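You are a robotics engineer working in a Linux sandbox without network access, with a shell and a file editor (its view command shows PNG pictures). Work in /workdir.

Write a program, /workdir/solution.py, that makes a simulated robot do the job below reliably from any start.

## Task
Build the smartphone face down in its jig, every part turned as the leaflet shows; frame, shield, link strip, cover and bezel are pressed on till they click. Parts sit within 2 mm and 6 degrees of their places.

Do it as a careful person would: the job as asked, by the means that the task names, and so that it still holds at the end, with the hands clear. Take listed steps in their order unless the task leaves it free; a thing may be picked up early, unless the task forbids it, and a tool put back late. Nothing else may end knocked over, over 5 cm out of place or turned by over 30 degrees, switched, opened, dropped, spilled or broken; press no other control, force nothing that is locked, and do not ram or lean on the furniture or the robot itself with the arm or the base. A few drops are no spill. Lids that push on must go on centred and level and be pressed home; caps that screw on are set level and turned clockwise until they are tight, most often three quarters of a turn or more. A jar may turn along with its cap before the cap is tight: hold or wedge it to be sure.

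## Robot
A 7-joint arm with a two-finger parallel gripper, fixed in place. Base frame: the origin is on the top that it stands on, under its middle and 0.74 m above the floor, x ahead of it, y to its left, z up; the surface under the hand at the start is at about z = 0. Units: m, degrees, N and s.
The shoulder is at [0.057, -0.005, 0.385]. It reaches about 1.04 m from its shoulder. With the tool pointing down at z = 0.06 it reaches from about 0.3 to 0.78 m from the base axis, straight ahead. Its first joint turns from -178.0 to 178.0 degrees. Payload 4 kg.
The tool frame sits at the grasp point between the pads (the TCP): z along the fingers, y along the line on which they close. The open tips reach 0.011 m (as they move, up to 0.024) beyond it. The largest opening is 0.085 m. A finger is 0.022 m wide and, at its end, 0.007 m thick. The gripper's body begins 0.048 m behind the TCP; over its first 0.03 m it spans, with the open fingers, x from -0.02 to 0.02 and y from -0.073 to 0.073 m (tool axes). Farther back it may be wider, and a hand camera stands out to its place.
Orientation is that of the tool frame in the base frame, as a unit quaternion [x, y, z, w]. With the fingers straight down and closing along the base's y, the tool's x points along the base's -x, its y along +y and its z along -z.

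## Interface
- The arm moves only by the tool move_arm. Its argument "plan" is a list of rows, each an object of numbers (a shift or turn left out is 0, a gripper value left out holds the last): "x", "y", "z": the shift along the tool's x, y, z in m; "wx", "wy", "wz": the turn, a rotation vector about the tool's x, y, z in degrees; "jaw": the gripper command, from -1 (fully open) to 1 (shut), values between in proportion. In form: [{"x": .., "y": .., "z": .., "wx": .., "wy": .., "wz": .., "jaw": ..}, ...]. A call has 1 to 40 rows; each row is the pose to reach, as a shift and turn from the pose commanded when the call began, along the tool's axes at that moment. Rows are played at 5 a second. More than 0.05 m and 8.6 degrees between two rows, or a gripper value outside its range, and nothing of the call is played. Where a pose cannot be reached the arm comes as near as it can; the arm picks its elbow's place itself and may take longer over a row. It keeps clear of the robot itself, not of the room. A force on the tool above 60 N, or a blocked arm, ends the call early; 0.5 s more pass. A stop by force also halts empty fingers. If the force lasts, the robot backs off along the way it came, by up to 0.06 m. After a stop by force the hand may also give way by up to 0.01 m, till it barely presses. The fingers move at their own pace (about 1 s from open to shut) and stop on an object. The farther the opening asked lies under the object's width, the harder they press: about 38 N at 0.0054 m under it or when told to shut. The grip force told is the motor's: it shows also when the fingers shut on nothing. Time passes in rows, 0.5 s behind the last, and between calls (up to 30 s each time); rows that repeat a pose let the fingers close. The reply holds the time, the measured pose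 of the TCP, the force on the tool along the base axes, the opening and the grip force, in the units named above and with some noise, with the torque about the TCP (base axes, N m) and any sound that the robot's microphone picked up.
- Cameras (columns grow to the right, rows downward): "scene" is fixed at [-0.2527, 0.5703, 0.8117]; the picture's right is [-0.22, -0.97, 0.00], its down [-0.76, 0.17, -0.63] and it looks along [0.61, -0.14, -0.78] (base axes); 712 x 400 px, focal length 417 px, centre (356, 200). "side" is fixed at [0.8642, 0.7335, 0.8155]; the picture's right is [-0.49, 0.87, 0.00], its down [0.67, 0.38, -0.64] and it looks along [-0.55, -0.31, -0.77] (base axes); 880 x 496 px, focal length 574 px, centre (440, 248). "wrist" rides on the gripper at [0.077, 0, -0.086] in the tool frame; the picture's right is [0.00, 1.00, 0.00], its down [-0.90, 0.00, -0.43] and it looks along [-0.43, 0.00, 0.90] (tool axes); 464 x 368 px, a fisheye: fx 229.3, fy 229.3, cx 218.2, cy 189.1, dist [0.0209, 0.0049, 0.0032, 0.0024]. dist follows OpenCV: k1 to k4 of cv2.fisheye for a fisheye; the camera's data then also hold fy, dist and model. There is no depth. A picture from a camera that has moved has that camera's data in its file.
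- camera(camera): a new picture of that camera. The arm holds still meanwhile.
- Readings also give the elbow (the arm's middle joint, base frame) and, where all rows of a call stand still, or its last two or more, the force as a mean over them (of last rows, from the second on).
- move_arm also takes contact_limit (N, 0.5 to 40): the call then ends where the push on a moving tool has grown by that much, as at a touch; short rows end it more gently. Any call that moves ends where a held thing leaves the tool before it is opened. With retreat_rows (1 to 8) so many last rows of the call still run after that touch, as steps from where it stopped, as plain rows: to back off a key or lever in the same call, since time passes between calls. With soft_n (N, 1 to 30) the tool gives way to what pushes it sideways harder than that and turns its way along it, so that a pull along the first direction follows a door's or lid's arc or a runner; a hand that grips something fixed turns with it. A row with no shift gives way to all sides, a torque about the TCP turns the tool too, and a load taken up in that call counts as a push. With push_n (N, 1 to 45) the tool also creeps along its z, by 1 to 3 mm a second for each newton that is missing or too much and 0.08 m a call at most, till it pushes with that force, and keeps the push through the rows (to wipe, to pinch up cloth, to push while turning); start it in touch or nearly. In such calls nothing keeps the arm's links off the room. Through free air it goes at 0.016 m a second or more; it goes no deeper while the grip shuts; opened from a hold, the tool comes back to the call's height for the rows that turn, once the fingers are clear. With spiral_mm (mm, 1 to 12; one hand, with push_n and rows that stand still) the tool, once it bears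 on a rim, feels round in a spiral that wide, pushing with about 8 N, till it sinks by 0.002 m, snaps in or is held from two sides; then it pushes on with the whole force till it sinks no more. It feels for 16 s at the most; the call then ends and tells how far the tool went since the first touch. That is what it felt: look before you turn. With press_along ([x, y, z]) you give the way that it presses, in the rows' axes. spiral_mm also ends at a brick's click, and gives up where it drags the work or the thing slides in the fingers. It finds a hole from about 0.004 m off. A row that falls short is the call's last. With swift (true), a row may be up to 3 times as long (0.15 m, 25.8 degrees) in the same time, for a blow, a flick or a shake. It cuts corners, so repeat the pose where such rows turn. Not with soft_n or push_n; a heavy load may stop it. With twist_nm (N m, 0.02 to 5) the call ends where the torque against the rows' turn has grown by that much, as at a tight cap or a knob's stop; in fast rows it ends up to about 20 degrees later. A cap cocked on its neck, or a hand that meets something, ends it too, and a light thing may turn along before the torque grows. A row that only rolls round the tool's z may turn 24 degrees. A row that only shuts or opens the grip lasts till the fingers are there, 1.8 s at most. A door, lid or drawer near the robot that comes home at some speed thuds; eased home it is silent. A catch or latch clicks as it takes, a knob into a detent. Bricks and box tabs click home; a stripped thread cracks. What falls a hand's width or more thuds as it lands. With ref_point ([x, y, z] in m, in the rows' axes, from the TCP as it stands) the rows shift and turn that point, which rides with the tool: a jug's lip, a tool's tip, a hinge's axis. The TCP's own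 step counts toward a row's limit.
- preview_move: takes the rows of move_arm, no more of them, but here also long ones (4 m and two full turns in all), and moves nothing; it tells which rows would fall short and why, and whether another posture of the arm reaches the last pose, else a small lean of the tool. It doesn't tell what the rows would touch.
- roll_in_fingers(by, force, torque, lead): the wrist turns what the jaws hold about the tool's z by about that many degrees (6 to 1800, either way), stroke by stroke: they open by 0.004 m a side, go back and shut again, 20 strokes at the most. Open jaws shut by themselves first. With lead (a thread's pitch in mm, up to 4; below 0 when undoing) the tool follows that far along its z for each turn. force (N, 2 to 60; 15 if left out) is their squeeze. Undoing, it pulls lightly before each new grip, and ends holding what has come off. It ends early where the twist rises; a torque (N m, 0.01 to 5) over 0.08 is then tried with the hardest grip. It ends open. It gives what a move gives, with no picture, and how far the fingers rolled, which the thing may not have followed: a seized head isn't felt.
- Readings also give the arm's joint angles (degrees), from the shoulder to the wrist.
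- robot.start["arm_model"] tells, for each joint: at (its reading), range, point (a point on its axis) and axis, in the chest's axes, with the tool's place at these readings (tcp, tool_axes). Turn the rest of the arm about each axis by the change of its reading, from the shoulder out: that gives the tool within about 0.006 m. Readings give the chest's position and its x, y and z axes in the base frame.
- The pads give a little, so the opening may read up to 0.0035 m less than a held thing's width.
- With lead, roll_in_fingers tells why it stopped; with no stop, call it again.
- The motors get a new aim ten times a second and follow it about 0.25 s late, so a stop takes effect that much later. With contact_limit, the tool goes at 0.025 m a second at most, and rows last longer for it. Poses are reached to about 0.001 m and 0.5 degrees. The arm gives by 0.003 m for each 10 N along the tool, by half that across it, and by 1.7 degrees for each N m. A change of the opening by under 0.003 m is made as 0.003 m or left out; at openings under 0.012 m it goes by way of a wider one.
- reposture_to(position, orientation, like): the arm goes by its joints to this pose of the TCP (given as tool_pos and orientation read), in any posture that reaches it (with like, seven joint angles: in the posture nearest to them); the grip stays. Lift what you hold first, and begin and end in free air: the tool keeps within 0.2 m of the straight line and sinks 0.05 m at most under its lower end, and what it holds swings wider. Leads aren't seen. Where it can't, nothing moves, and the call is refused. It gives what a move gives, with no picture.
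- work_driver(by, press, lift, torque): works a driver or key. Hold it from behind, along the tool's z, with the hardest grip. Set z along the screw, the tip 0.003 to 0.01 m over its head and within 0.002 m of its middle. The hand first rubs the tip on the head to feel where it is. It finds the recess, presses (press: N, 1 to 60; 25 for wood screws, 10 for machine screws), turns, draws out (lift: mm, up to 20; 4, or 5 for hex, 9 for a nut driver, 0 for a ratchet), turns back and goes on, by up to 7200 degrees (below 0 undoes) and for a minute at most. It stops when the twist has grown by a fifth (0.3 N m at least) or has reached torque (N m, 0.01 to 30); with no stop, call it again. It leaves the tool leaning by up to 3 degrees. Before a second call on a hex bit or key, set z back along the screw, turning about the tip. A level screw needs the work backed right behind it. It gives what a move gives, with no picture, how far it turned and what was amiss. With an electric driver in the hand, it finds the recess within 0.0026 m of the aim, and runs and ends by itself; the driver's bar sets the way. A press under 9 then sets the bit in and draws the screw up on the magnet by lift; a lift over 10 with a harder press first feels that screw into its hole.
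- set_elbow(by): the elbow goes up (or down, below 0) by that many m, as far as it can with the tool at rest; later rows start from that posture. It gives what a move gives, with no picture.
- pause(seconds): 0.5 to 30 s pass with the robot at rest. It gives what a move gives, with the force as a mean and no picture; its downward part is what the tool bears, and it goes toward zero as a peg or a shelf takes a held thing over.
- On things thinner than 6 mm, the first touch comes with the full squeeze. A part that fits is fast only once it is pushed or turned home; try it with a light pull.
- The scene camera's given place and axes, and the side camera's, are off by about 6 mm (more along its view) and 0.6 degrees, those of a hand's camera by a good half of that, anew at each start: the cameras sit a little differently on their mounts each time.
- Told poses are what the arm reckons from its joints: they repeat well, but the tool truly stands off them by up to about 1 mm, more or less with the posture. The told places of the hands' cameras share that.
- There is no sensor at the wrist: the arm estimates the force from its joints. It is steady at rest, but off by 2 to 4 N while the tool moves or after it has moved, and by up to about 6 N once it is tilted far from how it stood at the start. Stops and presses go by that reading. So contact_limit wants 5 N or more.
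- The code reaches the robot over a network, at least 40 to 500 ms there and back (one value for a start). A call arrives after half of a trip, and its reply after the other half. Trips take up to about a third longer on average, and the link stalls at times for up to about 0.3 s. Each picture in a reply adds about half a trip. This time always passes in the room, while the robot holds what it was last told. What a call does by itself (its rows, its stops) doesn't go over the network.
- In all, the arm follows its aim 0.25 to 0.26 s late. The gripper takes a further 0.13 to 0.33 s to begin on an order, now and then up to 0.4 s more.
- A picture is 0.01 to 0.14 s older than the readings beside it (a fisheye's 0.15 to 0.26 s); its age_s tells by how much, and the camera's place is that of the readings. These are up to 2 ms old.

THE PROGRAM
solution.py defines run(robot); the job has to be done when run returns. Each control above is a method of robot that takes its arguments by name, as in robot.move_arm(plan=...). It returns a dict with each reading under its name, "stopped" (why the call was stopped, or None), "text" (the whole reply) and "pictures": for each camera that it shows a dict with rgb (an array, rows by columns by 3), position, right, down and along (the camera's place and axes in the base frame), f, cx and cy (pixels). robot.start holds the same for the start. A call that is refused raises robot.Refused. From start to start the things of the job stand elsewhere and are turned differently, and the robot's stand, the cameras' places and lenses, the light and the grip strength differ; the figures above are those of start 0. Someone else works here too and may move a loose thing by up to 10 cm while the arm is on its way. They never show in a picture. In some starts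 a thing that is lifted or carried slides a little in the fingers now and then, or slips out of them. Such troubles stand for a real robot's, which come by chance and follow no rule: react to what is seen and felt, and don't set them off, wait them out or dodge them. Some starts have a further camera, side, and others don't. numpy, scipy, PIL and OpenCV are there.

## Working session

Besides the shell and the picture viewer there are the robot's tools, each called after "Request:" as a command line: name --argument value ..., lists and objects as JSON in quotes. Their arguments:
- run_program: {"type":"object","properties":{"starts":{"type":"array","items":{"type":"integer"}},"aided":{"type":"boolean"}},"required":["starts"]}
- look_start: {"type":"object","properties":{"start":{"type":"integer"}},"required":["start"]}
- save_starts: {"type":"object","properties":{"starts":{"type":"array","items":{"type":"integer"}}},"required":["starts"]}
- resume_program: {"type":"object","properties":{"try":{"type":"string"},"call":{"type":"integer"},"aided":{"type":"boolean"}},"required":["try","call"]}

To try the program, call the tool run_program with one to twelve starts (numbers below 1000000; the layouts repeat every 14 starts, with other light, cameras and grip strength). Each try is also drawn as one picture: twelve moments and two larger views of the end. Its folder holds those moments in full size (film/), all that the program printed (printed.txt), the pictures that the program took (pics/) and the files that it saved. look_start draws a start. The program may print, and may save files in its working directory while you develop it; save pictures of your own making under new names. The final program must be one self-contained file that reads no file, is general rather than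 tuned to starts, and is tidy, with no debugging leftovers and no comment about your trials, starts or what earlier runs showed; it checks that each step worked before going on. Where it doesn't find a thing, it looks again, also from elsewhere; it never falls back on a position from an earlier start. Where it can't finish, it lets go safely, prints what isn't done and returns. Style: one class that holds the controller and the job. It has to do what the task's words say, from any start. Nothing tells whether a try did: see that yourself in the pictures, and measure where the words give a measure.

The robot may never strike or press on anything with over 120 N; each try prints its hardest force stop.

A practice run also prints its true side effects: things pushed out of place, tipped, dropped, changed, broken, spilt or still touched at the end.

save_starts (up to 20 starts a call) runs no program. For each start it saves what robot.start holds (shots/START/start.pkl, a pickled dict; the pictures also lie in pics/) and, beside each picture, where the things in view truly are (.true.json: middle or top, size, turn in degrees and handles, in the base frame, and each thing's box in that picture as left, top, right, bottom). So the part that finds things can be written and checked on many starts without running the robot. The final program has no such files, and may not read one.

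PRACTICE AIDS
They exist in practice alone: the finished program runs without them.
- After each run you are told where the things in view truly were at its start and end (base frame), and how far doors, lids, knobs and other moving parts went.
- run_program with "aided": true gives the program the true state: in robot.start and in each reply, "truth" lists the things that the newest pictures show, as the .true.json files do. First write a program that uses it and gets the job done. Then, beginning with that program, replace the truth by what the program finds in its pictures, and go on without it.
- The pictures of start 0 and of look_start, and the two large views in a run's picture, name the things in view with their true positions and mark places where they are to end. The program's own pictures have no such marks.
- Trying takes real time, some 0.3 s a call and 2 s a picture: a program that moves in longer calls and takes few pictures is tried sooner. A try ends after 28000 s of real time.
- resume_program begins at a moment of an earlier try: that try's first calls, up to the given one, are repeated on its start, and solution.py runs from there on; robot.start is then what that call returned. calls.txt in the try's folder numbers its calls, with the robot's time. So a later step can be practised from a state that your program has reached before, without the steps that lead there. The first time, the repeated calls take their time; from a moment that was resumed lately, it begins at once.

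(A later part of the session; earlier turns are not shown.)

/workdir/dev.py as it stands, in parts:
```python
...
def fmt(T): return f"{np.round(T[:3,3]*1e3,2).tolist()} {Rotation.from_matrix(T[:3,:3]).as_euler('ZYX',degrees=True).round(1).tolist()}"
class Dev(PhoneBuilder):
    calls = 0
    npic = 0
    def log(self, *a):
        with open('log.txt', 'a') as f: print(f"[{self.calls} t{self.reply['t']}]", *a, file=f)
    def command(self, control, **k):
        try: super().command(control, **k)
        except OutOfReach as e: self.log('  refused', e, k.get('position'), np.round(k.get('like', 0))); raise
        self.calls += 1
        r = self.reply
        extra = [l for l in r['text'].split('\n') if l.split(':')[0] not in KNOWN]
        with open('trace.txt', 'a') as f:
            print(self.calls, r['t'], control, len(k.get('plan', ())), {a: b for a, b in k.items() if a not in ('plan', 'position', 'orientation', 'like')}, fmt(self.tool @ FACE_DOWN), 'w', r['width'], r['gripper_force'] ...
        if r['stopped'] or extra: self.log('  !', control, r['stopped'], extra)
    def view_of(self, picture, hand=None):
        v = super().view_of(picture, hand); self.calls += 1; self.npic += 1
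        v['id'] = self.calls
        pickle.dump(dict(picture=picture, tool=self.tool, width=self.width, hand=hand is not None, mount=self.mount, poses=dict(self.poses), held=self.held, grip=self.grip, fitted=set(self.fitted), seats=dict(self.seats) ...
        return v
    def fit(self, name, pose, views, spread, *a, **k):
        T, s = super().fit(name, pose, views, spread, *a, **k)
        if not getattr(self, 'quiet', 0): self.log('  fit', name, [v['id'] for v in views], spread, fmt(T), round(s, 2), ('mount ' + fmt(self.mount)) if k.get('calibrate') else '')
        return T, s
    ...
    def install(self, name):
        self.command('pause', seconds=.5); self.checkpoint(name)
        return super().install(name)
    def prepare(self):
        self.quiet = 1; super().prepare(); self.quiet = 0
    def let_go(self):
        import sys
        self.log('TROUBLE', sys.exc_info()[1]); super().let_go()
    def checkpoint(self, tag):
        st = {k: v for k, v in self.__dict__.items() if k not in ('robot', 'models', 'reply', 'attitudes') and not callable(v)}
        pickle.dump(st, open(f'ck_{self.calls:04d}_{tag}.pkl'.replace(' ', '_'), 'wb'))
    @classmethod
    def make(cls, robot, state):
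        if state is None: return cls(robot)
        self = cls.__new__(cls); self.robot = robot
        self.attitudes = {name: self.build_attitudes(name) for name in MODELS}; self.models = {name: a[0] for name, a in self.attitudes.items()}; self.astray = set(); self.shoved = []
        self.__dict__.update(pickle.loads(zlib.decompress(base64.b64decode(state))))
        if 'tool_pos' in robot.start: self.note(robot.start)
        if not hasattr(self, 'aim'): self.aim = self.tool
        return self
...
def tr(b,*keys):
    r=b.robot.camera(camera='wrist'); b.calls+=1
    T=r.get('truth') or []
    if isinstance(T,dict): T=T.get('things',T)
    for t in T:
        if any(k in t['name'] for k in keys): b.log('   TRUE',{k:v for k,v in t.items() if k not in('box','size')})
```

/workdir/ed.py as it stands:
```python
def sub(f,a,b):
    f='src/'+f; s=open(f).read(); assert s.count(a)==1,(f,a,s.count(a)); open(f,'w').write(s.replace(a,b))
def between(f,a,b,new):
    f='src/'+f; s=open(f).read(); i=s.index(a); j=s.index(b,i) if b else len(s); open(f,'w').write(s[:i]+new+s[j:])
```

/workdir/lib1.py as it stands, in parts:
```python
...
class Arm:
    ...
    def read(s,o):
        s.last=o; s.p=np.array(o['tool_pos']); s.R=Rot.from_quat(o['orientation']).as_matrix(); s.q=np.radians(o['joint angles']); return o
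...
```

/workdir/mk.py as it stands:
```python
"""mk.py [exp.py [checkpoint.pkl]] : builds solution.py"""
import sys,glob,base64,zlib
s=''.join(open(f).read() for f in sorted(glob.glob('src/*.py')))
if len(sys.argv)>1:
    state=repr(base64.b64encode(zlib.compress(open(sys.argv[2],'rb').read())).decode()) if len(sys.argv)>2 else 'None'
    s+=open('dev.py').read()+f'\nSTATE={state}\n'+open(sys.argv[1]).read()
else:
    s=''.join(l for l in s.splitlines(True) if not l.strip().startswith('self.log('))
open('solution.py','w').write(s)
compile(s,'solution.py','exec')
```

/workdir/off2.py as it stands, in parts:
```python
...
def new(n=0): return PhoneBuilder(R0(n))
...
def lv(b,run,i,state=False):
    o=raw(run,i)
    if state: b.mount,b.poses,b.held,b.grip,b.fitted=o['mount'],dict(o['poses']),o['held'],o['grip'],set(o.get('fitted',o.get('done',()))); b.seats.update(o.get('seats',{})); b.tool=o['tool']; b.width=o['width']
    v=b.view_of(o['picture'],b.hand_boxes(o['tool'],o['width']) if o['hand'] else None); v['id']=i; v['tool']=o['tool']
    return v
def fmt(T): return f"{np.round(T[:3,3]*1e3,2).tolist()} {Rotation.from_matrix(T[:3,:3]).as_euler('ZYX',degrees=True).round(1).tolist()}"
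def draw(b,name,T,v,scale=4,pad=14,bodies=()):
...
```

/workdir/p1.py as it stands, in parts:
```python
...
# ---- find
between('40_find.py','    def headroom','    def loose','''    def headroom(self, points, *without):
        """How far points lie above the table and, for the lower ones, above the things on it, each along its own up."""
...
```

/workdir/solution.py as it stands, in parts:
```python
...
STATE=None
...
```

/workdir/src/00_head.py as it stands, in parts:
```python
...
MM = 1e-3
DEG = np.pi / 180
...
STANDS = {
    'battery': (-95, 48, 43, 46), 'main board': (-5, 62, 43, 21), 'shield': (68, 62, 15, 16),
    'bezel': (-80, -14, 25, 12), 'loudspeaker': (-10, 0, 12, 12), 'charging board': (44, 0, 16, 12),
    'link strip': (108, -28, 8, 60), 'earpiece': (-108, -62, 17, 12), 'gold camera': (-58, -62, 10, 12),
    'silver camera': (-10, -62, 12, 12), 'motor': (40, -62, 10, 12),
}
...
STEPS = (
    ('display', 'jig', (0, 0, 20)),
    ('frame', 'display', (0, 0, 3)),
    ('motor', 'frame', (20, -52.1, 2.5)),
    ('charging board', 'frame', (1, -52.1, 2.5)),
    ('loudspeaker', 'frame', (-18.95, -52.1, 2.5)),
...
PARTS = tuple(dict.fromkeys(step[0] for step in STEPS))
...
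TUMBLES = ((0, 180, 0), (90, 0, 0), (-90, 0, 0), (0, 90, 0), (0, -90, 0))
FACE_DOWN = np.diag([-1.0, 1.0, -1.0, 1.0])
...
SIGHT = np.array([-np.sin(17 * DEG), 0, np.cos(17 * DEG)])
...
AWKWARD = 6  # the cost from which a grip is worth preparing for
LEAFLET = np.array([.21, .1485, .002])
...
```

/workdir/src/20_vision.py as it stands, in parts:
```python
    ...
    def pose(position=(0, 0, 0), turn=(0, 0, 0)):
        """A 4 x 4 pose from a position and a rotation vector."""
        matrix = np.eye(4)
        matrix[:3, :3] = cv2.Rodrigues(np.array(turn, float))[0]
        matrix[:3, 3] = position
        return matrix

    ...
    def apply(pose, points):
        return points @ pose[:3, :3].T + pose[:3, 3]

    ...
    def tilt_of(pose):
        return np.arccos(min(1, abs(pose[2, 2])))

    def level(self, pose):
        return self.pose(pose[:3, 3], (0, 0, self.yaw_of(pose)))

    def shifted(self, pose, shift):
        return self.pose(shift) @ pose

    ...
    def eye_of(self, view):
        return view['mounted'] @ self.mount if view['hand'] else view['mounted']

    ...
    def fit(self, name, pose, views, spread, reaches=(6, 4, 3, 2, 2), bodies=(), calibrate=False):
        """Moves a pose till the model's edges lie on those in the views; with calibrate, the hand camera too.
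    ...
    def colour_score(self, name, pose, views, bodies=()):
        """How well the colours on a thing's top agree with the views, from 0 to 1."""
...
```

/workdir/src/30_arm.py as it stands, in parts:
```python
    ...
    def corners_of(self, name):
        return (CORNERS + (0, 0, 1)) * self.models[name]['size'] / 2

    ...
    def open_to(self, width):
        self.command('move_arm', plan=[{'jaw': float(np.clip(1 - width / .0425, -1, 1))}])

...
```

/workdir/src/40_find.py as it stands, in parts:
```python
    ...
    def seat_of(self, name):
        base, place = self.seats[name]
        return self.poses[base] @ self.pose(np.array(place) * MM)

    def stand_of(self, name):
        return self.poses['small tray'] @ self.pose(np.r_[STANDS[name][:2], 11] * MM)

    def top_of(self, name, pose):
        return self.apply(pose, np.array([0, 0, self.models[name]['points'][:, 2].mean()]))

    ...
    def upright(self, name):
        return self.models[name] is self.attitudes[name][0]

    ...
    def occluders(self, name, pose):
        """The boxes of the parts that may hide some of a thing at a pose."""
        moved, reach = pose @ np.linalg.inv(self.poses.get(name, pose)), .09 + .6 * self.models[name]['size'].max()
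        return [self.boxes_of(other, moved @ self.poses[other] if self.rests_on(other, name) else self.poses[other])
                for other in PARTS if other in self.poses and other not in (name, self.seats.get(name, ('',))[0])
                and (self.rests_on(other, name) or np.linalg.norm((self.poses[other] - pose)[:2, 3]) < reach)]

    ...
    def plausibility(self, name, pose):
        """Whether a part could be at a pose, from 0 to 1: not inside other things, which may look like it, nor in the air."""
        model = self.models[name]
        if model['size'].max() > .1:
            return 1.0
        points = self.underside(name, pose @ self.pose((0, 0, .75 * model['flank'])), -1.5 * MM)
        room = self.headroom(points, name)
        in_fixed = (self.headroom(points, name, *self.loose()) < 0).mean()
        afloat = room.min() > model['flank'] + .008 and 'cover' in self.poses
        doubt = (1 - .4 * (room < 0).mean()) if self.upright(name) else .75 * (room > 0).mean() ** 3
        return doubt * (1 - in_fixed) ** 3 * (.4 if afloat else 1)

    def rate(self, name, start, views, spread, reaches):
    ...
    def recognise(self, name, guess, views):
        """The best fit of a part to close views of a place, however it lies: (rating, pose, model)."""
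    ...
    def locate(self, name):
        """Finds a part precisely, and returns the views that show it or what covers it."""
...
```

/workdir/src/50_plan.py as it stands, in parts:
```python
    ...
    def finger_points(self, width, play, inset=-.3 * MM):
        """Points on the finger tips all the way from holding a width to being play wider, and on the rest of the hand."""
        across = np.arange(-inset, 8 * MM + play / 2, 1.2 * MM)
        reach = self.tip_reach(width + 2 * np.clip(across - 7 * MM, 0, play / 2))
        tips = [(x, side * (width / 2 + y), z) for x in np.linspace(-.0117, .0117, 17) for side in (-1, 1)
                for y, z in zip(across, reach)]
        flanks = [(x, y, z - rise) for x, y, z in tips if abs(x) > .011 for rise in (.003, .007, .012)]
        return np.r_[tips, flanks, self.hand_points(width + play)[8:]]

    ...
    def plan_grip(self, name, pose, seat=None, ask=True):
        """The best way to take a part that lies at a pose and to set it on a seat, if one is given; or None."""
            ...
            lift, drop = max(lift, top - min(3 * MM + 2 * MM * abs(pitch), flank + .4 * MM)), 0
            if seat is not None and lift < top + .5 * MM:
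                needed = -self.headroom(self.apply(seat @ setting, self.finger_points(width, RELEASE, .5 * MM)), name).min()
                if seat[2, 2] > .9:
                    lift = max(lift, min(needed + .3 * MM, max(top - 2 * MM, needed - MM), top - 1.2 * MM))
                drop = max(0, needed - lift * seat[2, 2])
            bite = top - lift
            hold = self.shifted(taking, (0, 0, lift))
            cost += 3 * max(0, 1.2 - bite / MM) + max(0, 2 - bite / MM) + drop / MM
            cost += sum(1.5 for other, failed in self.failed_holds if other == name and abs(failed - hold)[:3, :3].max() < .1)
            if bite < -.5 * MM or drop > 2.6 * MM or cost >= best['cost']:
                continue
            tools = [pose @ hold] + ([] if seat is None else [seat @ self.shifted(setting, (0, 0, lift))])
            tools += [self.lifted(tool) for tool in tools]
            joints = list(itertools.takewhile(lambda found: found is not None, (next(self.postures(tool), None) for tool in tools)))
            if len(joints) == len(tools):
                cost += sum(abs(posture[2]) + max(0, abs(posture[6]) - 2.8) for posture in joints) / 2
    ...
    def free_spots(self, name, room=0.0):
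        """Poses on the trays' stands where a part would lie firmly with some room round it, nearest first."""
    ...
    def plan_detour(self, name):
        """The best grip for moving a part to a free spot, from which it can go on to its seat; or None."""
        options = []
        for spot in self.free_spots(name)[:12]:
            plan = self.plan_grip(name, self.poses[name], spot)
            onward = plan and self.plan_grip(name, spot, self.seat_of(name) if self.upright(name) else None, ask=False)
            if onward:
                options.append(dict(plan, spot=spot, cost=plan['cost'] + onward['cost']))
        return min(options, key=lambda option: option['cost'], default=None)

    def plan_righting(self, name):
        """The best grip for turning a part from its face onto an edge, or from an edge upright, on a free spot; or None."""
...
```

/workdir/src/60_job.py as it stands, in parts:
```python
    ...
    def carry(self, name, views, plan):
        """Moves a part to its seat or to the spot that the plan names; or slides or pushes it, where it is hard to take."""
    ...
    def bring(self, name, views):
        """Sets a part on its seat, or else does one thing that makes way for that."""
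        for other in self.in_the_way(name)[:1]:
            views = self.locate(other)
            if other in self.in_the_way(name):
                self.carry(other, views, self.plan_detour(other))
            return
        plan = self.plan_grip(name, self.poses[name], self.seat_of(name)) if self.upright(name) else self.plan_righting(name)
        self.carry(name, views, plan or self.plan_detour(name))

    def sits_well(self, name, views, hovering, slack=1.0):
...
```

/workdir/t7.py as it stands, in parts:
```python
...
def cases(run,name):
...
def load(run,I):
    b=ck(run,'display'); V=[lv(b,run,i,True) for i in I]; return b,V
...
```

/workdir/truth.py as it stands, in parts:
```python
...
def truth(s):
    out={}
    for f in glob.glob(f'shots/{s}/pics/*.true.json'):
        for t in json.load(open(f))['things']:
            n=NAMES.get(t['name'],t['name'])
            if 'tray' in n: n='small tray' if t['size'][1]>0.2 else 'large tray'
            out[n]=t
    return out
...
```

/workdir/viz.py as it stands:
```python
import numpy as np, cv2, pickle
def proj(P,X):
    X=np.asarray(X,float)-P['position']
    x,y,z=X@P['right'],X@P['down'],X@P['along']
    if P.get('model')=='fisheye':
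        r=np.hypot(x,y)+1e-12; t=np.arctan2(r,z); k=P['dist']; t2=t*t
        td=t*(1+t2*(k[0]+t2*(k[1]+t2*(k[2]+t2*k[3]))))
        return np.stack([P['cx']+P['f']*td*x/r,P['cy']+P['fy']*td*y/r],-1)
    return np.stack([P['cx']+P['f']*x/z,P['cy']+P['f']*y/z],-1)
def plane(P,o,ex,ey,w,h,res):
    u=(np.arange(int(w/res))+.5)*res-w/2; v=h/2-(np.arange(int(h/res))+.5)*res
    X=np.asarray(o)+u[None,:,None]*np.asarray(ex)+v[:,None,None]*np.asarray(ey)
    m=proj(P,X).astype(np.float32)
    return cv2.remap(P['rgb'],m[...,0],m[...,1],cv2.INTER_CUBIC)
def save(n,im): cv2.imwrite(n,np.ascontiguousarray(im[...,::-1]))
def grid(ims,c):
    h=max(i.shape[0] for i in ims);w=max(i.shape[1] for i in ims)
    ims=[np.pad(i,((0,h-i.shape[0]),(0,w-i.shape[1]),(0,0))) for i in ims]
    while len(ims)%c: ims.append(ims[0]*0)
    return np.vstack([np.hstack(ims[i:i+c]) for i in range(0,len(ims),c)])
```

```bash
cd /workdir && cat > t8.py <<'E'
"""greedy planning from true poses"""
from off2 import *
def scene(s):
    b=new(s); T=truth(s)
    def P(t,z=None,h=0): return b.pose((t['centre'][0],t['centre'][1],t['foot_top_z'][0] if z is None else z),(0,0,t['yaw']*DEG))
    b.poses['cover']=P(T['cover'],.004); b.poses['large tray']=b.poses['cover']@b.pose((.092,0,-.004))
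    mb=P(T['main board'],.011); b.poses['small tray']=mb@b.pose((.005,-.062,-.011))
    b.poses['jig']=P(T['jig'],0) if 'jig' in T else {0:b.pose((.34,.355,0),(0,0,np.pi)),8:b.pose((.491,.011,0),(0,0,135*DEG))}[s]
    b.leaflet=b.poses['jig']@b.pose((0,.17,0))@b.pose(turn=(62*DEG,0,0))@b.pose((0,LEAFLET[1],0))
    for n in PARTS:
        if n in T and n!='cover':
            b.poses[n]=P(T[n]); 
            if n in('display','frame'): b.poses[n][2,3]=max(b.poses[n][2,3],T[n]['centre'][2]-.0025)
    for n in PARTS: b.poses.setdefault(n,b.stand_of(n) if n in STANDS else None)
    return b
def show(p): return p and f"hold {fmt(p['hold']@FACE_DOWN)} "+' '.join(f'{k} {p[k]:.4f}' for k in ('cost','width','bite'))
if __name__=='__main__':
  for s in map(int,sys.argv[1:]):
    b=scene(s); print('=== layout',s)
    class Done(Exception): pass
    b.log=lambda *a: print('     ',*a)
    def slide(name,goal,*a): print('   slide',fmt(np.linalg.inv(b.poses[name])@goal)); b.shoved.append((name,goal)); b.place(name,goal)
    def push(name,goal,start,finish): print('   push',fmt(np.linalg.inv(b.poses[name])@goal),fmt(np.linalg.inv(b.poses[name])@start@FACE_DOWN)); b.shoved.append((name,goal)); b.place(name,goal)
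    b.slide,b.push=slide,push
    def take(name,plan,views): print('   take',name,show(plan)); b.held=name
    def set_down(spot): print('   down',fmt(spot)); b.place(b.held,spot); b.held=None
    def set_in(name): b.held=None; raise Done
    b.take,b.set_down,b.set_in,b.locate=take,set_down,set_in,lambda n:[]
    for name,base,place in STEPS:
        b.seats[name]=base,place; b.fitted.discard(name)
        if name in ('display','frame','cover'):
            t=time.time(); print(' ',name)
            try:
                for k in range(10): b.bring(name,[])
            except Done: pass
            except Trouble as e: print('   ',e)
            print('    time',round(time.time()-t,1))
        b.place(name,b.seat_of(name)); b.fitted.add(name)
E
python3 t8.py 1 2 4 5
```

```text
=== layout 1
  display
      carry display 1.5 hardness 0 shove None
   take display hold [-0.0, -22.67, 19.04] [-90.0, 10.0, 0.0] cost 1.4972 width 0.0600 bite 0.0021
    time 0.4
  frame
      carry frame 5.9 hardness 0 shove None
   take frame hold [0.0, 1.27, 21.65] [-90.0, 30.0, 0.0] cost 5.9383 width 0.0600 bite 0.0007
    time 0.3
  cover
      carry cover 14.0 hardness 13.9 shove 3.1
   push [17.75, -2.31, 0.0] [-14.8, 0.0, 0.0] [-47.2, 42.91, 33.73] [-88.3, -8.4, -22.6]
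      carry cover 2.8 hardness 0 shove None
   take cover hold [0.0, 23.93, 24.76] [90.0, 30.0, 0.0] cost 2.7637 width 0.0600 bite 0.0040
    time 0.9
=== layout 2
  display
      carry display 3.0 hardness 0 shove None
   take display hold [0.0, 0.0, 18.82] [90.0, 0.0, 0.0] cost 3.0387 width 0.0600 bite 0.0007
    time 0.4
  frame
      carry frame None hardness 66.4 shove 5.2
   slide [45.69, 8.64, 0.0] [0.0, 0.0, 0.0]
      carry frame 7.5 hardness 4.7 shove None
   take frame hold [1.8, -2.53, 15.79] [91.1, 9.9, 6.1] cost 7.4836 width 0.0600 bite 0.0016
   down [698.28, -245.23, 11.0] [149.0, 0.0, 0.0]
      carry frame 1.9 hardness 0 shove None
   take frame hold [0.0, 0.0, 17.82] [90.0, 0.0, 0.0] cost 1.9404 width 0.0600 bite 0.0012
    time 1.4
  cover
      carry cover None hardness 83.8 shove 64.7
   push [17.75, -2.31, 0.0] [-14.8, 0.0, 0.0] [-39.89, 40.27, 35.0] [-89.0, -2.8, -39.9]
      carry cover None hardness 64.2 shove 52.9
   push [-13.8, 1.39, 0.0] [-11.5, 0.0, 0.0] [31.59, -54.7, 35.38] [-86.4, -13.9, -29.1]
      carry cover None hardness 52.4 shove 6.7
   push [5.78, -0.24, 0.0] [-4.8, 0.0, 0.0] [-44.61, 46.89, 35.36] [-86.1, -15.4, -28.4]
      carry cover 12.7 hardness 6.2 shove None
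   take cover hold [2.06, 14.79, 25.61] [95.0, 39.7, 7.8] cost 12.6868 width 0.0600 bite -0.0001
    time 0.9
=== layout 4
  display
      carry display 1.2 hardness 0 shove None
   take display hold [0.0, 2.53, 17.83] [90.0, -10.0, 0.0] cost 1.1549 width 0.0600 bite 0.0033
    time 0.3
  frame
      carry frame 3.5 hardness 0 shove None
   take frame hold [0.0, 22.67, 19.48] [-90.0, -10.0, 0.0] cost 3.4509 width 0.0600 bite 0.0012
    time 0.1
  cover
      carry cover None hardness 74.3 shove 50.7
   push [17.75, -2.31, 0.0] [-14.8, 0.0, 0.0] [-39.56, 43.41, 35.8] [-87.0, -8.3, -39.3]
      carry cover None hardness 50.2 shove 5.6
   push [-13.8, 1.39, 0.0] [-11.5, 0.0, 0.0] [30.35, -52.52, 35.22] [-85.6, -18.2, -26.8]
      carry cover 5.6 hardness 0 shove None
   take cover hold [1.03, 14.79, 23.81] [92.5, 39.9, 3.9] cost 5.6404 width 0.0600 bite 0.0033
    time 1.3
=== layout 5
  display
      carry display None hardness 70.2 shove 67.6
   slide [6.9, -45.99, 0.0] [-0.0, 0.0, 0.0]
      carry display None hardness 67.1 shove 6.1
   push [17.75, 2.31, 0.0] [14.8, 0.0, 0.0] [-43.41, -42.87, 32.55] [-92.2, 7.8, -31.1]
      carry display 5.7 hardness 0 shove None
   take display hold [-0.0, -39.99, 19.94] [-90.0, 40.0, 0.0] cost 5.6866 width 0.0600 bite 0.0028
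    time 0.8
  frame
      carry frame 4.2 hardness 0 shove None
   take frame hold [0.0, 15.13, 19.82] [-90.0, 10.0, 0.0] cost 4.1594 width 0.0600 bite 0.0009
    time 0.2
  cover
      carry cover None hardness 80.4 shove 65.1
   push [17.75, -2.31, 0.0] [-14.8, 0.0, 0.0] [-39.63, 62.06, 34.49] [-90.0, 0.1, -40.0]
      carry cover None hardness 64.6 shove 54.9
   push [-13.8, 1.39, 0.0] [-11.5, 0.0, 0.0] [28.29, -57.63, 33.75] [-88.2, -8.9, -22.4]
      carry cover None hardness 54.4 shove 6.7
   push [5.78, -0.24, 0.0] [-4.8, 0.0, 0.0] [-44.13, 45.72, 35.37] [-86.5, -13.2, -29.4]
      carry cover 12.5 hardness 6.2 shove None
   take cover hold [2.06, 14.79, 25.61] [95.0, 39.7, 7.8] cost 12.5311 width 0.0600 bite -0.0001
    time 0.9
```

```bash
cd /workdir && python3 - <<'E'
from ed import *
sub('50_plan.py',"cost += 3 * max(0, 1.2 - bite / MM)","cost += 4 * max(0, 1.2 - bite / MM)")
sub('50_plan.py',"cost=plan['cost'] + onward['cost']))","cost=plan['cost'] + onward['cost'] + 1))")
sub('60_job.py',"""        self.carry(name, views, plan or self.plan_detour(name))
""","""        if not plan or plan['cost'] > AWKWARD and self.upright(name):
            plan = min(filter(None, (plan, self.plan_detour(name))), key=lambda option: option['cost'], default=None)
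        self.carry(name, views, plan)
""")
E
python3 t8.py 2 5 7 12 13 | grep -v '^      carry'
cat > t9.py <<'E'
"""recognition benchmark"""
from t7 import *
run=tuple(map(int,sys.argv[1].split(':'))); names=sys.argv[3:] or PARTS; n=int(sys.argv[2])
for name in names:
    C=cases(run,name)
    for I,r,T in (C if len(C)<=n else C[:n//2]+C[-(n-n//2):]):
        b,V=load(run,I); b.log=lambda *a:None
        guess=b.poses[name]
        e=b.eye_of(V[0]); 
        pt=b.top_of(name,T if r>.2 else guess)
        if r<=.2:
            # the point both views look at
            rays=[(b.eye_of(v)[:3,3], v['tool'][:3,:3]@b.pose(turn=(s*DEG,0,0))[:3,:3]@SIGHT) for v,s in zip(V,(-17,17))]
            A=sum(np.eye(3)-np.outer(d,d) for _,d in rays); pt=np.linalg.solve(A,sum((np.eye(3)-np.outer(d,d))@o for o,d in rays)); guess=b.shifted(b.level(guess),pt-b.top_of(name,b.level(guess)))
        for v in V: v['middle']=pt
        t=time.time(); r2,T2,m=b.recognise(name,guess,V)
        print(f'{name:15s}',I,'old',r,fmt(T),'| new %.2f'%r2,fmt(T2),'att',[k for k,a in enumerate(b.attitudes[name]) if a is m][0],'%.1fs'%(time.time()-t),flush=True)
E
(timeout 500 python3 t9.py 33:9 2 > tmp/o1.txt 2>&1 & timeout 500 python3 t9.py 33:0 12 motor > tmp/o2.txt 2>&1; wait); cat tmp/o1.txt tmp/o2.txt | sed 's/, /,/g'
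```

```text
=== layout 2
  display
   take display hold [0.0, 0.0, 18.82] [90.0, 0.0, 0.0] cost 3.5387 width 0.0600 bite 0.0007
    time 0.4
  frame
   slide [45.69, 8.64, 0.0] [0.0, 0.0, 0.0]
   take frame hold [1.8, -2.53, 15.79] [91.1, 9.9, 6.1] cost 8.4836 width 0.0600 bite 0.0016
   down [698.28, -245.23, 11.0] [149.0, 0.0, 0.0]
   take frame hold [0.0, 0.0, 17.82] [90.0, 0.0, 0.0] cost 1.9404 width 0.0600 bite 0.0012
    time 1.3
  cover
   push [17.75, -2.31, 0.0] [-14.8, 0.0, 0.0] [-39.89, 40.27, 35.0] [-89.0, -2.8, -39.9]
   push [-13.8, 1.39, 0.0] [-11.5, 0.0, 0.0] [31.59, -54.7, 35.38] [-86.4, -13.9, -29.1]
   push [5.78, -0.24, 0.0] [-4.8, 0.0, 0.0] [-44.61, 46.89, 35.36] [-86.1, -15.4, -28.4]
   take cover hold [1.03, 39.99, 24.11] [92.5, 39.9, 3.9] cost 8.8126 width 0.0600 bite 0.0030
   down [737.71, -268.92, 11.0] [59.0, 0.0, 0.0]
   take cover hold [0.0, 25.2, 22.52] [90.0, 0.0, 0.0] cost 1.0959 width 0.0600 bite 0.0030
    time 1.2
=== layout 5
  display
   slide [6.9, -45.99, 0.0] [-0.0, 0.0, 0.0]
   push [17.75, 2.31, 0.0] [14.8, 0.0, 0.0] [-43.41, -42.87, 32.55] [-92.2, 7.8, -31.1]
   take display hold [-0.0, -39.99, 19.94] [-90.0, 40.0, 0.0] cost 5.6866 width 0.0600 bite 0.0028
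    time 0.8
  frame
   take frame hold [0.0, 15.13, 19.82] [-90.0, 10.0, 0.0] cost 4.5033 width 0.0600 bite 0.0009
    time 0.3
  cover
   push [17.75, -2.31, 0.0] [-14.8, 0.0, 0.0] [-39.63, 62.06, 34.49] [-90.0, 0.1, -40.0]
   push [-13.8, 1.39, 0.0] [-11.5, 0.0, 0.0] [28.29, -57.63, 33.75] [-88.2, -8.9, -22.4]
   push [5.78, -0.24, 0.0] [-4.8, 0.0, 0.0] [-44.13, 45.72, 35.37] [-86.5, -13.2, -29.4]
   take cover hold [1.03, 39.99, 24.11] [92.5, 39.9, 3.9] cost 7.8593 width 0.0600 bite 0.0030
   down [726.93, -243.87, 11.0] [66.0, 0.0, 0.0]
   take cover hold [0.0, 12.6, 22.52] [90.0, 0.0, 0.0] cost 0.4611 width 0.0600 bite 0.0030
    time 1.0
=== layout 7
  display
   take display hold [0.0, 27.73, 17.83] [90.0, -10.0, 0.0] cost 1.5193 width 0.0600 bite 0.0033
    time 0.4
  frame
   take frame hold [0.0, 27.73, 19.48] [-90.0, 10.0, 0.0] cost 3.3913 width 0.0600 bite 0.0012
    time 0.2
  cover
   push [17.75, -2.31, 0.0] [-14.8, 0.0, 0.0] [-46.91, 41.51, 33.5] [-88.8, -5.6, -23.4]
   take cover hold [0.0, 20.54, 24.59] [90.0, 20.0, 0.0] cost 2.3233 width 0.0600 bite 0.0037
    time 1.4
=== layout 12
  display
   take display hold [0.0, 0.0, 16.52] [90.0, 0.0, 0.0] cost 0.1195 width 0.0600 bite 0.0030
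    time 0.3
  frame
   take frame hold [-0.0, -29.86, 20.59] [90.0, 20.0, 0.0] cost 3.9576 width 0.0600 bite 0.0012
    time 0.1
  cover
   push [17.75, -2.31, 0.0] [-14.8, 0.0, 0.0] [-47.17, 42.82, 33.72] [-88.4, -8.2, -22.6]
   take cover hold [0.0, 23.93, 24.76] [90.0, 30.0, 0.0] cost 2.5778 width 0.0600 bite 0.0040
    time 1.3
=== layout 13
  display
   take display hold [0.0, 12.6, 16.52] [-90.0, 0.0, 0.0] cost 0.5567 width 0.0600 bite 0.0030
    time 0.3
  frame
   take frame hold [0.0, 22.67, 19.48] [90.0, 10.0, 0.0] cost 3.1433 width 0.0600 bite 0.0012
    time 0.1
  cover
   push [17.75, -2.31, 0.0] [-14.8, 0.0, 0.0] [-46.9, 41.43, 33.49] [-88.9, -5.4, -23.4]
   take cover hold [0.0, 11.33, 24.76] [90.0, 30.0, 0.0] cost 3.4519 width 0.0600 bite 0.0040
    time 1.0
display         [67,70] old 0.73 [755.62,-289.9,12.13] [26.8,1.5,4.0] | new 0.74 [755.62,-289.89,12.13] [26.8,1.5,4.0] att 0 0.5s
display         [106,110] old 0.67 [421.14,-59.78,20.32] [135.1,0.0,0.0] | new 0.69 [421.14,-59.78,20.32] [135.1,0.0,0.0] att 0 0.5s
frame           [117,120] old 0.74 [553.36,-246.59,10.85] [-121.8,0.0,0.0] | new 0.75 [553.35,-246.59,10.85] [-121.8,0.0,0.0] att 0 0.6s
frame           [162,166] old 0.77 [421.07,-59.61,22.49] [135.2,0.0,0.0] | new 0.78 [421.07,-59.61,22.49] [135.2,-0.0,0.0] att 0 0.7s
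motor           [174,178] old 0.8 [280.58,196.79,11.33] [134.4,0.0,0.0] | new 0.83 [280.58,196.79,11.33] [134.4,0.0,0.0] att 0 0.2s
motor           [217,220] old 0.63 [443.09,-9.67,25.31] [134.9,0.0,0.0] | new 0.64 [442.84,-9.43,25.34] [135.0,-3.0,0.1] att 0 0.2s
charging board  [228,232] old 0.42 [233.64,156.02,10.62] [134.8,0.0,0.0] | new 0.53 [233.64,156.01,10.63] [134.8,-0.0,-0.0] att 0 0.2s
charging board  [263,267] old 0.34 [456.15,-22.48,25.78] [135.3,0.0,0.0] | new 0.49 [456.16,-22.5,25.77] [135.3,0.0,0.0] att 0 1.2s
loudspeaker     [275,279] old 0.85 [272.23,117.76,10.97] [135.1,0.0,0.0] | new 0.86 [272.23,117.76,10.97] [135.1,0.0,0.0] att 0 0.2s
loudspeaker     [310,314] old 0.68 [470.31,-35.91,26.04] [133.8,0.0,0.0] | new 0.70 [470.31,-35.91,26.03] [133.9,-0.0,-0.0] att 0 0.2s
silver camera   [328,332] old 0.97 [315.66,161.83,10.92] [135.2,0.0,0.0] | new 0.99 [315.66,161.83,10.92] [45.2,0.0,-0.0] att 0 0.1s
silver camera   [705,709] old 0.88 [370.69,-83.48,25.09] [135.5,0.0,0.0] | new 0.90 [370.69,-83.48,25.09] [135.5,0.0,-0.0] att 0 0.1s
gold camera     [723,726] old 0.6 [349.62,127.48,10.53] [135.3,0.0,0.0] | new 0.64 [349.62,127.48,10.53] [135.3,-0.0,0.0] att 0 0.1s
gold camera     [785,789] old 0.59 [381.54,-93.76,24.88] [134.7,0.0,0.0] | new 0.62 [381.54,-93.76,24.88] [134.7,-0.0,-0.0] att 0 0.1s
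earpiece        [803,806] old 0.79 [385.25,91.88,10.9] [135.0,0.0,0.0] | new 0.85 [385.25,91.88,10.9] [135.0,0.0,-0.0] att 0 0.1s
earpiece        [844,847] old 0.8 [395.52,-107.93,25.15] [134.4,0.0,0.0] | new 0.85 [395.52,-107.93,25.15] [134.4,0.0,-0.0] att 0 0.2s
battery         [853,856] old 0.85 [445.28,139.35,0.09] [139.2,0.0,0.0] | new 0.86 [445.28,139.35,0.09] [139.2,-0.0,0.0] att 0 0.3s
battery         [886,889] old 0.64 [430.44,-49.61,25.66] [135.3,0.0,0.0] | new 0.65 [430.44,-49.61,25.66] [135.3,0.0,-0.0] att 0 0.3s
main board      [897,901] old 0.73 [224.85,77.62,12.07] [134.9,0.0,0.0] | new 0.77 [224.85,77.62,12.06] [134.9,0.0,0.0] att 0 0.3s
main board      [1159,1163] old 0.67 [399.5,-80.27,25.78] [135.0,-0.9,2.2] | new 0.73 [399.69,-80.17,26.2] [135.0,-0.0,0.0] att 0 0.3s
shield          [960,964] old 0.93 [286.16,46.56,8.76] [119.7,27.3,-7.3] | new 0.94 [286.16,46.57,8.8] [-60.3,-27.4,7.4] att 0 0.1s
shield          [1040,1044] old 0.93 [434.59,-69.98,34.4] [136.4,0.0,0.0] | new 0.94 [434.59,-69.98,34.41] [136.4,-0.0,0.0] att 0 0.2s
link strip      [1052,1056] old 0.7 [207.96,221.14,11.12] [135.1,0.0,0.0] | new 0.75 [207.96,221.14,11.12] [135.1,0.0,-0.0] att 0 0.3s
link strip      [1112,1116] old 0.68 [450.35,-31.92,35.38] [135.9,0.0,0.0] | new 0.73 [450.35,-31.92,35.38] [135.9,-0.0,0.0] att 0 0.3s
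cover           [1168,1171] old 0.81 [695.3,-282.31,3.54] [140.1,0.0,0.0] | new 0.82 [695.3,-282.31,3.54] [140.1,0.0,0.0] att 0 0.3s
cover           [1215,1218] old 0.87 [421.08,-59.56,25.09] [135.1,0.0,0.0] | new 0.89 [421.08,-59.56,25.09] [135.1,0.0,0.0] att 0 0.3s
bezel           [1232,1236] old 0.66 [331.01,78.19,10.53] [135.0,0.0,0.0] | new 0.73 [331.0,78.19,10.5] [135.0,0.0,-0.0] att 0 0.2s
bezel           [1435,1439] old 0.58 [377.1,-88.86,34.99] [135.2,0.0,0.0] | new 0.64 [377.07,-88.88,34.94] [135.2,0.0,-0.0] att 0 0.3s
motor           [187,191] old 0.86 [59.54,437.68,10.8] [-179.8,0.0,0.0] | new 0.88 [59.54,437.68,10.8] [-179.8,0.0,0.0] att 0 0.2s
motor           [208,211] old 0.0 [462.88,395.43,5.13] [92.8,0.0,0.0] | new 0.60 [453.12,420.91,7.58] [35.9,-27.3,-2.6] att 1 0.7s
motor           [220,223] old 0.11 [451.84,420.0,3.66] [-145.5,1.3,3.3] | new 0.78 [451.68,420.05,3.52] [34.2,-0.0,0.0] att 1 0.6s
motor           [227,230] old 0.0 [61.97,437.56,-0.4] [178.4,7.6,14.8] | new 0.03 [102.85,439.16,13.15] [96.1,-12.4,26.1] att 1 1.1s
motor           [250,253] old 0.1 [451.57,419.88,3.75] [-145.9,-1.7,2.8] | new 0.64 [451.58,420.04,3.73] [-145.7,-0.0,-0.0] att 1 0.7s
motor           [257,260] old 0.0 [54.44,432.26,16.87] [-178.6,0.0,0.0] | new 0.39 [85.08,436.04,17.72] [39.1,43.0,20.8] att 2 1.0s
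motor           [1841,1844] old 0.1 [451.6,420.1,3.83] [-145.8,0.0,0.0] | new 0.78 [451.6,420.1,3.83] [-145.8,-0.0,-0.0] att 1 0.6s
motor           [1848,1851] old 0.0 [59.9,438.53,1.46] [-177.0,9.9,-21.6] | new 0.01 [38.56,464.76,0.5] [78.3,47.0,-13.3] att 4 0.9s
motor           [1883,1887] old 0.1 [-7.89,374.6,6.74] [176.5,9.3,0.7] | new 0.37 [-13.03,372.77,3.34] [-3.6,12.7,5.6] att 2 0.9s
motor           [1987,1990] old 0.08 [576.39,347.19,10.34] [95.4,7.6,-4.4] | new 0.55 [575.67,354.09,9.65] [-172.4,3.9,-57.1] att 2 0.6s
motor           [1994,1997] old 0.0 [67.24,440.71,5.82] [178.6,-8.5,-11.7] | new 0.01 [36.02,460.76,6.12] [93.6,58.7,3.6] att 4 1.0s
motor           [2000,2003] old 0.11 [451.73,419.87,3.75] [-145.4,1.2,4.3] | new 0.78 [451.56,419.96,3.59] [-145.6,0.0,0.0] att 1 0.6s
```

```bash
cd /workdir && cat > t10.py <<'E'
from t7 import *
ims=[]
def P(p,e): 
    T=np.eye(4); T[:3,3]=np.array(p)*MM; T[:3,:3]=Rotation.from_euler('ZYX',e,degrees=True).as_matrix(); return T
for I,T,a in (([257,260],P([85.08,436.04,17.72],[39.1,43.0,20.8]),2),([1883,1887],P([-13.03,372.77,3.34],[-3.6,12.7,5.6]),2),([1987,1990],P([575.67,354.09,9.65],[-172.4,3.9,-57.1]),2),([220,223],P([451.68,420.05,3.52],[34.2,0,0]),1)):
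    b,V=load((33,0),I); b.models['motor']=b.attitudes['motor'][a]
    for v in V: ims.append(draw(b,'motor',T,v,350,25,b.occluders('motor',T)))
    print(b.fit('motor',T,V,(1,1,1,1,1,1),(2,),b.occluders('motor',T))[1],b.colour_score('motor',T,V,b.occluders('motor',T)),b.plausibility('motor',T))
save('tmp/a.png',grid(ims,4))
E
python3 t10.py
```

```text
0.6740200394194045 0.7756831240653992 0.75
0.7993013924382426 0.805467803478241 0.50244140625
0.8983117728603696 0.8158492040634155 0.75
1.0 0.9843778800964356 0.75
```

View /workdir/tmp/a.png

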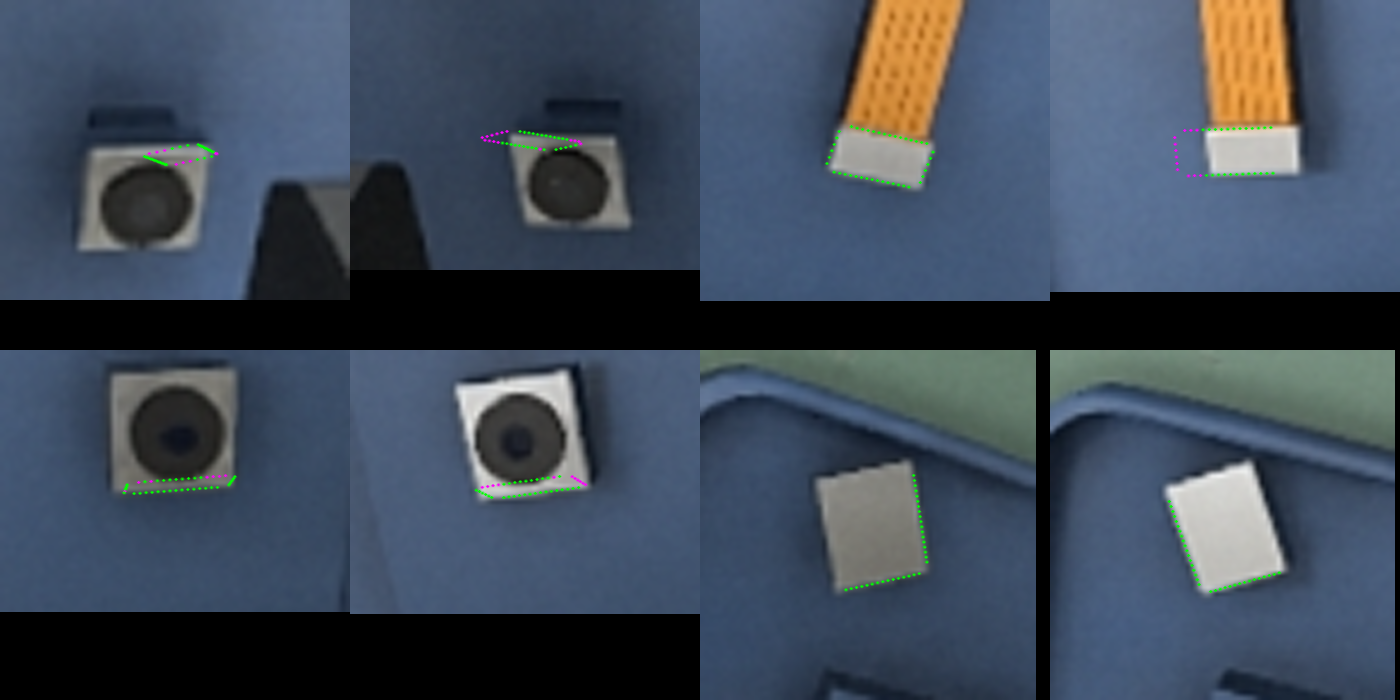

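```bash
cd /workdir && python3 - <<'E'
from ed import *
f='40_find.py'
sub(f,"pose @ self.pose((0, 0, .75 * model['flank'])), -1.5 * MM)","pose @ self.pose((0, 0, min(.75 * model['flank'], 4.5 * MM))), -1.5 * MM)")
sub(f,"        return doubt * (1 - in_fixed) ** 3 * (.4 if afloat else 1)\n","        lean = self.tilt_of(pose) / ((28 + 22 * abs(model['frame'][2, 2])) * DEG)\n        return doubt * (1 - in_fixed) ** 3 * (.4 if afloat else 1) / (1 + lean ** 4)\n")
s=open('dev.py').read()
s=s.replace("""        try: super().command(control, **k)
""","""        if self.calls > BUDGET: raise SystemError('budget')
        try: super().command(control, **k)
        except Trouble as e:
            if not isinstance(e, OutOfReach): self.calls += 1; self.log('  SLIP', control, self.reply['stopped'], fmt(self.tool @ FACE_DOWN), self.width, self.reply['gripper_force']); raise
            self.log('  refused', e, k.get('position'), np.round(k.get('like', 0))); raise
""").replace("""        except OutOfReach as e: self.log('  refused', e, k.get('position'), np.round(k.get('like', 0))); raise
""","")
s=s.replace("""print(f"[{self.calls} t{self.reply['t']}]", *a, file=f)""","""print(f"[{self.calls} t{self.reply['t']}]", *a, *([f'cpu {time.process_time():.0f}'] if a[0] == '=====' else []), file=f)""")
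s=s.replace("class Dev(PhoneBuilder):","BUDGET = 2400\nclass Dev(PhoneBuilder):")
s=s.replace("fitted=set(self.fitted),","fitted=set(self.fitted), att=self.att(),")
s=s.replace("    def checkpoint(self, tag):","    def att(self): return {n: k for n in self.models for k, a in enumerate(self.attitudes[n]) if a is self.models[n] and k}\n    def checkpoint(self, tag):")
s=s.replace("        pickle.dump(st,","        st['atts'] = self.att()\n        pickle.dump(st,")
s=s.replace("        if 'tool_pos' in robot.start","        for n, k in getattr(self, 'atts', {}).items(): self.models[n] = self.attitudes[n][k]\n        if 'tool_pos' in robot.start")
s=s.replace("""        if not getattr(self, 'quiet', 0): self.log('  fit'""","""        if 0: self.log('  fit'""")
open('dev.py','w').write(s)
s=open('off2.py').read()
s=s.replace("b.tool=o['tool']; b.width=o['width']","b.tool=o['tool']; b.width=o['width']; b.models={n:b.attitudes[n][o.get('att',{}).get(n,0)] for n in b.models}")
open('off2.py','w').write(s)
E
cat > e_r.py <<'E'
KEY={'motor':'motor','shield':'shield','bezel':'bezel','silver camera':'silver','loudspeaker':'loudspeaker','charging board':'charging','earpiece':'earpiece','gold camera':'gold'}
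def tumble(b,name):
    """one quarter turn away from upright"""
    views=b.locate(name); tr(b,KEY[name])
    up=b.models[name]['frame'][:3,2]
    turns=np.radians(TUMBLES[1:]) if up[2]>.5 else [np.cross(up,(0,0,-65*DEG))]
    options=[]
    for spot,turn in itertools.product(b.free_spots(name,.011)[:8],turns):
        corners=b.apply(b.pose(turn=turn),b.corners_of(name))
        spot=spot@b.pose(-np.append(corners.mean(0)[:2],corners[:,2].min()),turn)
        plan=b.plan_grip(name,b.poses[name],spot)
        if plan: options.append(dict(plan,spot=spot))
    if not options: b.log('no tumble'); return
    plan=min(options,key=lambda o:o['cost']); b.take(name,plan,views); b.set_down(plan['spot']); b.open_to(.085)
def run(robot):
    global STEPS
    b=Dev.make(robot,STATE)
    try:
        b.prepare()
        far=np.linalg.norm((b.poses['cover'][:3,3]-b.shoulder)[:2])>.835
        for name,base,place in STEPS[:2]+(STEPS[-2:-1] if far else ()):
            b.log('=====',name); b.install(name)
        if not far:
            names=('shield','motor','bezel','silver camera') if b.poses['jig'][0,3]<.4 else ('loudspeaker','charging board','earpiece','gold camera')
            for name in names:
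                b.log('=====',name); b.open_to(.085)
                try:
                    for k in range(2):
                        if b.models[name]['frame'][2,2]>-.5: tumble(b,name)
                    b.log('RIGHT IT')
                    for k in range(5):
                        b.open_to(.085); views=b.locate(name); tr(b,KEY[name])
                        if b.upright(name): break
                        b.bring(name,views)
                    b.install(name) if name in ('motor','silver camera','loudspeaker','charging board','earpiece','gold camera') else b.carry(name,views,dict(b.plan_grip(name,b.poses[name],b.stand_of(name)),spot=b.stand_of(name)))
                except (Trouble,Stuck,TypeError) as e: b.let_go()
    except Exception: print(traceback.format_exc()[-700:])
E
python3 mk.py e_r.py && python3 - <<'E'
import sys; sys.argv=['x']
from t8 import *
b=scene(12)
for n in ('display','frame'): b.place(n,b.seat_of(n)); b.fitted.add(n)
for name in ('motor','shield','bezel','silver camera','charging board','earpiece'):
    p0=b.poses[name]
    for k in (1,2,4):
        b.models[name]=b.attitudes[name][k]; b.poses[name]=b.poses['small tray']@b.pose((.02,.03,.004),(0,0,.5))
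        t=time.time(); p=b.plan_righting(name); print(name,k,show(p),p and fmt(p['spot']),p and fmt(p['spot']@p['hold']@FACE_DOWN),round(time.time()-t,1))
    b.models[name]=b.attitudes[name][0]; b.poses[name]=p0
E
```

```text
motor 1 hold [-0.0, -18.45, 22.28] [-90.0, 60.0, -0.0] cost 7.1965 width 0.0127 bite 0.0040 [331.54, 272.95, 18.4] [-92.0, -0.0, -90.0] [353.8, 272.17, 36.85] [178.0, -30.0, 0.0] 9.1
motor 2 hold [-0.0, -3.0, 33.79] [90.0, 0.0, 0.0] cost 1.0725 width 0.0127 bite 0.0030 [340.84, 272.63, 13.51] [88.0, 0.0, -60.0] [313.09, 273.6, 33.01] [178.0, 60.0, -0.0] 2.8
motor 4 hold [4.5, -2.3, 32.66] [180.0, 0.0, -6.0] cost 4.2032 width 0.0148 bite 0.0011 [339.93, 272.66, 13.51] [-2.0, -60.0, -0.0] [313.83, 271.27, 33.74] [178.0, 60.0, -6.0] 5.0
shield 1 hold [-0.0, -17.07, 22.22] [-90.0, 60.0, -0.0] cost 6.9591 width 0.0185 bite 0.0010 [333.03, 272.9, 20.75] [-92.0, -0.0, -90.0] [355.24, 272.12, 37.82] [178.0, -30.0, 0.0] 6.8
shield 2 hold [-0.0, -3.0, 38.38] [90.0, 0.0, 0.0] cost 0.8038 width 0.0185 bite 0.0030 [342.87, 272.56, 12.21] [88.0, 0.0, -60.0] [311.16, 273.66, 34.0] [178.0, 60.0, -0.0] 2.8
shield 4 hold [3.0, -0.0, 37.34] [180.0, 0.0, 0.0] cost 0.5646 width 0.0195 bite 0.0030 [342.44, 272.57, 12.21] [-2.0, -60.0, -0.0] [311.62, 273.65, 33.48] [178.0, 60.0, -0.0] 4.1
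bezel 1 hold [-14.73, 0.0, 26.12] [180.0, 40.0, 0.0] cost 4.0505 width 0.0141 bite 0.0020 [334.36, 270.75, 26.05] [88.0, 90.0, 0.0] [335.27, 296.86, 40.78] [-92.0, -50.0, 0.0] 6.9
bezel 2 hold [-0.0, -4.5, 32.3] [90.0, 0.0, 0.0] cost 1.1476 width 0.0301 bite 0.0030 [340.54, 272.64, 12.82] [88.0, 0.0, -60.0] [314.83, 273.54, 32.87] [178.0, 60.0, -0.0] 2.0
bezel 4 hold [0.0, 0.0, 49.08] [180.0, 0.0, 0.0] cost 0.3077 width 0.0141 bite 0.0030 [321.41, 273.31, 12.82] [178.0, -60.0, 0.0] [363.89, 271.82, 37.36] [-2.0, 60.0, -0.0] 7.4
silver camera 1 hold [-18.28, 0.0, 22.62] [180.0, 60.0, 0.0] cost 7.1276 width 0.0146 bite 0.0051 [334.31, 269.25, 18.25] [88.0, 90.0, 0.0] [335.1, 291.86, 36.53] [-92.0, -30.0, 0.0] 8.6
silver camera 2 hold [-0.0, -3.0, 33.57] [90.0, 0.0, 0.0] cost 0.7995 width 0.0145 bite 0.0030 [340.75, 272.63, 14.9] [88.0, 0.0, -60.0] [313.19, 273.59, 34.28] [178.0, 60.0, -0.0] 2.8
silver camera 4 hold [1.5, -0.0, 34.61] [180.0, 0.0, 0.0] cost 0.4982 width 0.0146 bite 0.0019 [340.71, 272.63, 14.9] [-2.0, -60.0, -0.0] [311.51, 273.65, 33.5] [178.0, 60.0, -0.0] 4.2
charging board 1 hold [-17.3, 0.0, 22.27] [180.0, 60.0, 0.0] cost 5.0073 width 0.0148 bite 0.0029 [334.35, 270.5, 21.05] [88.0, 90.0, 0.0] [335.13, 292.76, 38.35] [-92.0, -30.0, 0.0] 7.4
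charging board 2 hold [-0.0, -3.0, 33.62] [90.0, 0.0, 0.0] cost 0.8127 width 0.0201 bite 0.0030 [340.84, 272.63, 13.77] [88.0, 0.0, -60.0] [313.24, 273.59, 33.18] [178.0, 60.0, -0.0] 2.7
charging board 4 hold [0.0, 0.0, 39.07] [180.0, 0.0, 0.0] cost 0.3010 width 0.0148 bite 0.0030 [343.13, 272.55, 13.77] [-2.0, -60.0, -0.0] [309.32, 273.73, 33.31] [178.0, 60.0, -0.0] 5.3
earpiece 1 hold [-15.65, 0.0, 24.56] [180.0, 50.0, 0.0] cost 4.8033 width 0.0147 bite 0.0040 [334.33, 269.85, 21.35] [88.0, 90.0, 0.0] [335.19, 294.4, 37.0] [-92.0, -40.0, 0.0] 8.4
earpiece 2 hold [-0.0, -3.0, 33.5] [90.0, 0.0, 0.0] cost 1.0358 width 0.0207 bite 0.0030 [340.8, 272.63, 13.6] [88.0, 0.0, -60.0] [313.3, 273.59, 32.94] [178.0, 60.0, -0.0] 2.8
earpiece 4 hold [0.0, 0.0, 39.67] [180.0, 0.0, 0.0] cost 0.3015 width 0.0147 bite 0.0030 [343.39, 272.54, 13.6] [-2.0, -60.0, -0.0] [309.06, 273.74, 33.43] [178.0, 60.0, -0.0] 5.6<sys>:0: UserWarning: Gimbal lock detected. Setting third angle to zero since it is not possible to uniquely determine all angles.
```

```bash
cd /workdir && python3 - <<'E'
from ed import *
sub('50_plan.py',"for rise in (.003, .007, .012)]","for rise in (.003, .007, .012, .018, .026)]")
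E
python3 mk.py e_r.py; rm -rf runs/029_* runs/030_* runs/031_* runs/032_*
```

```text
(no output)
```

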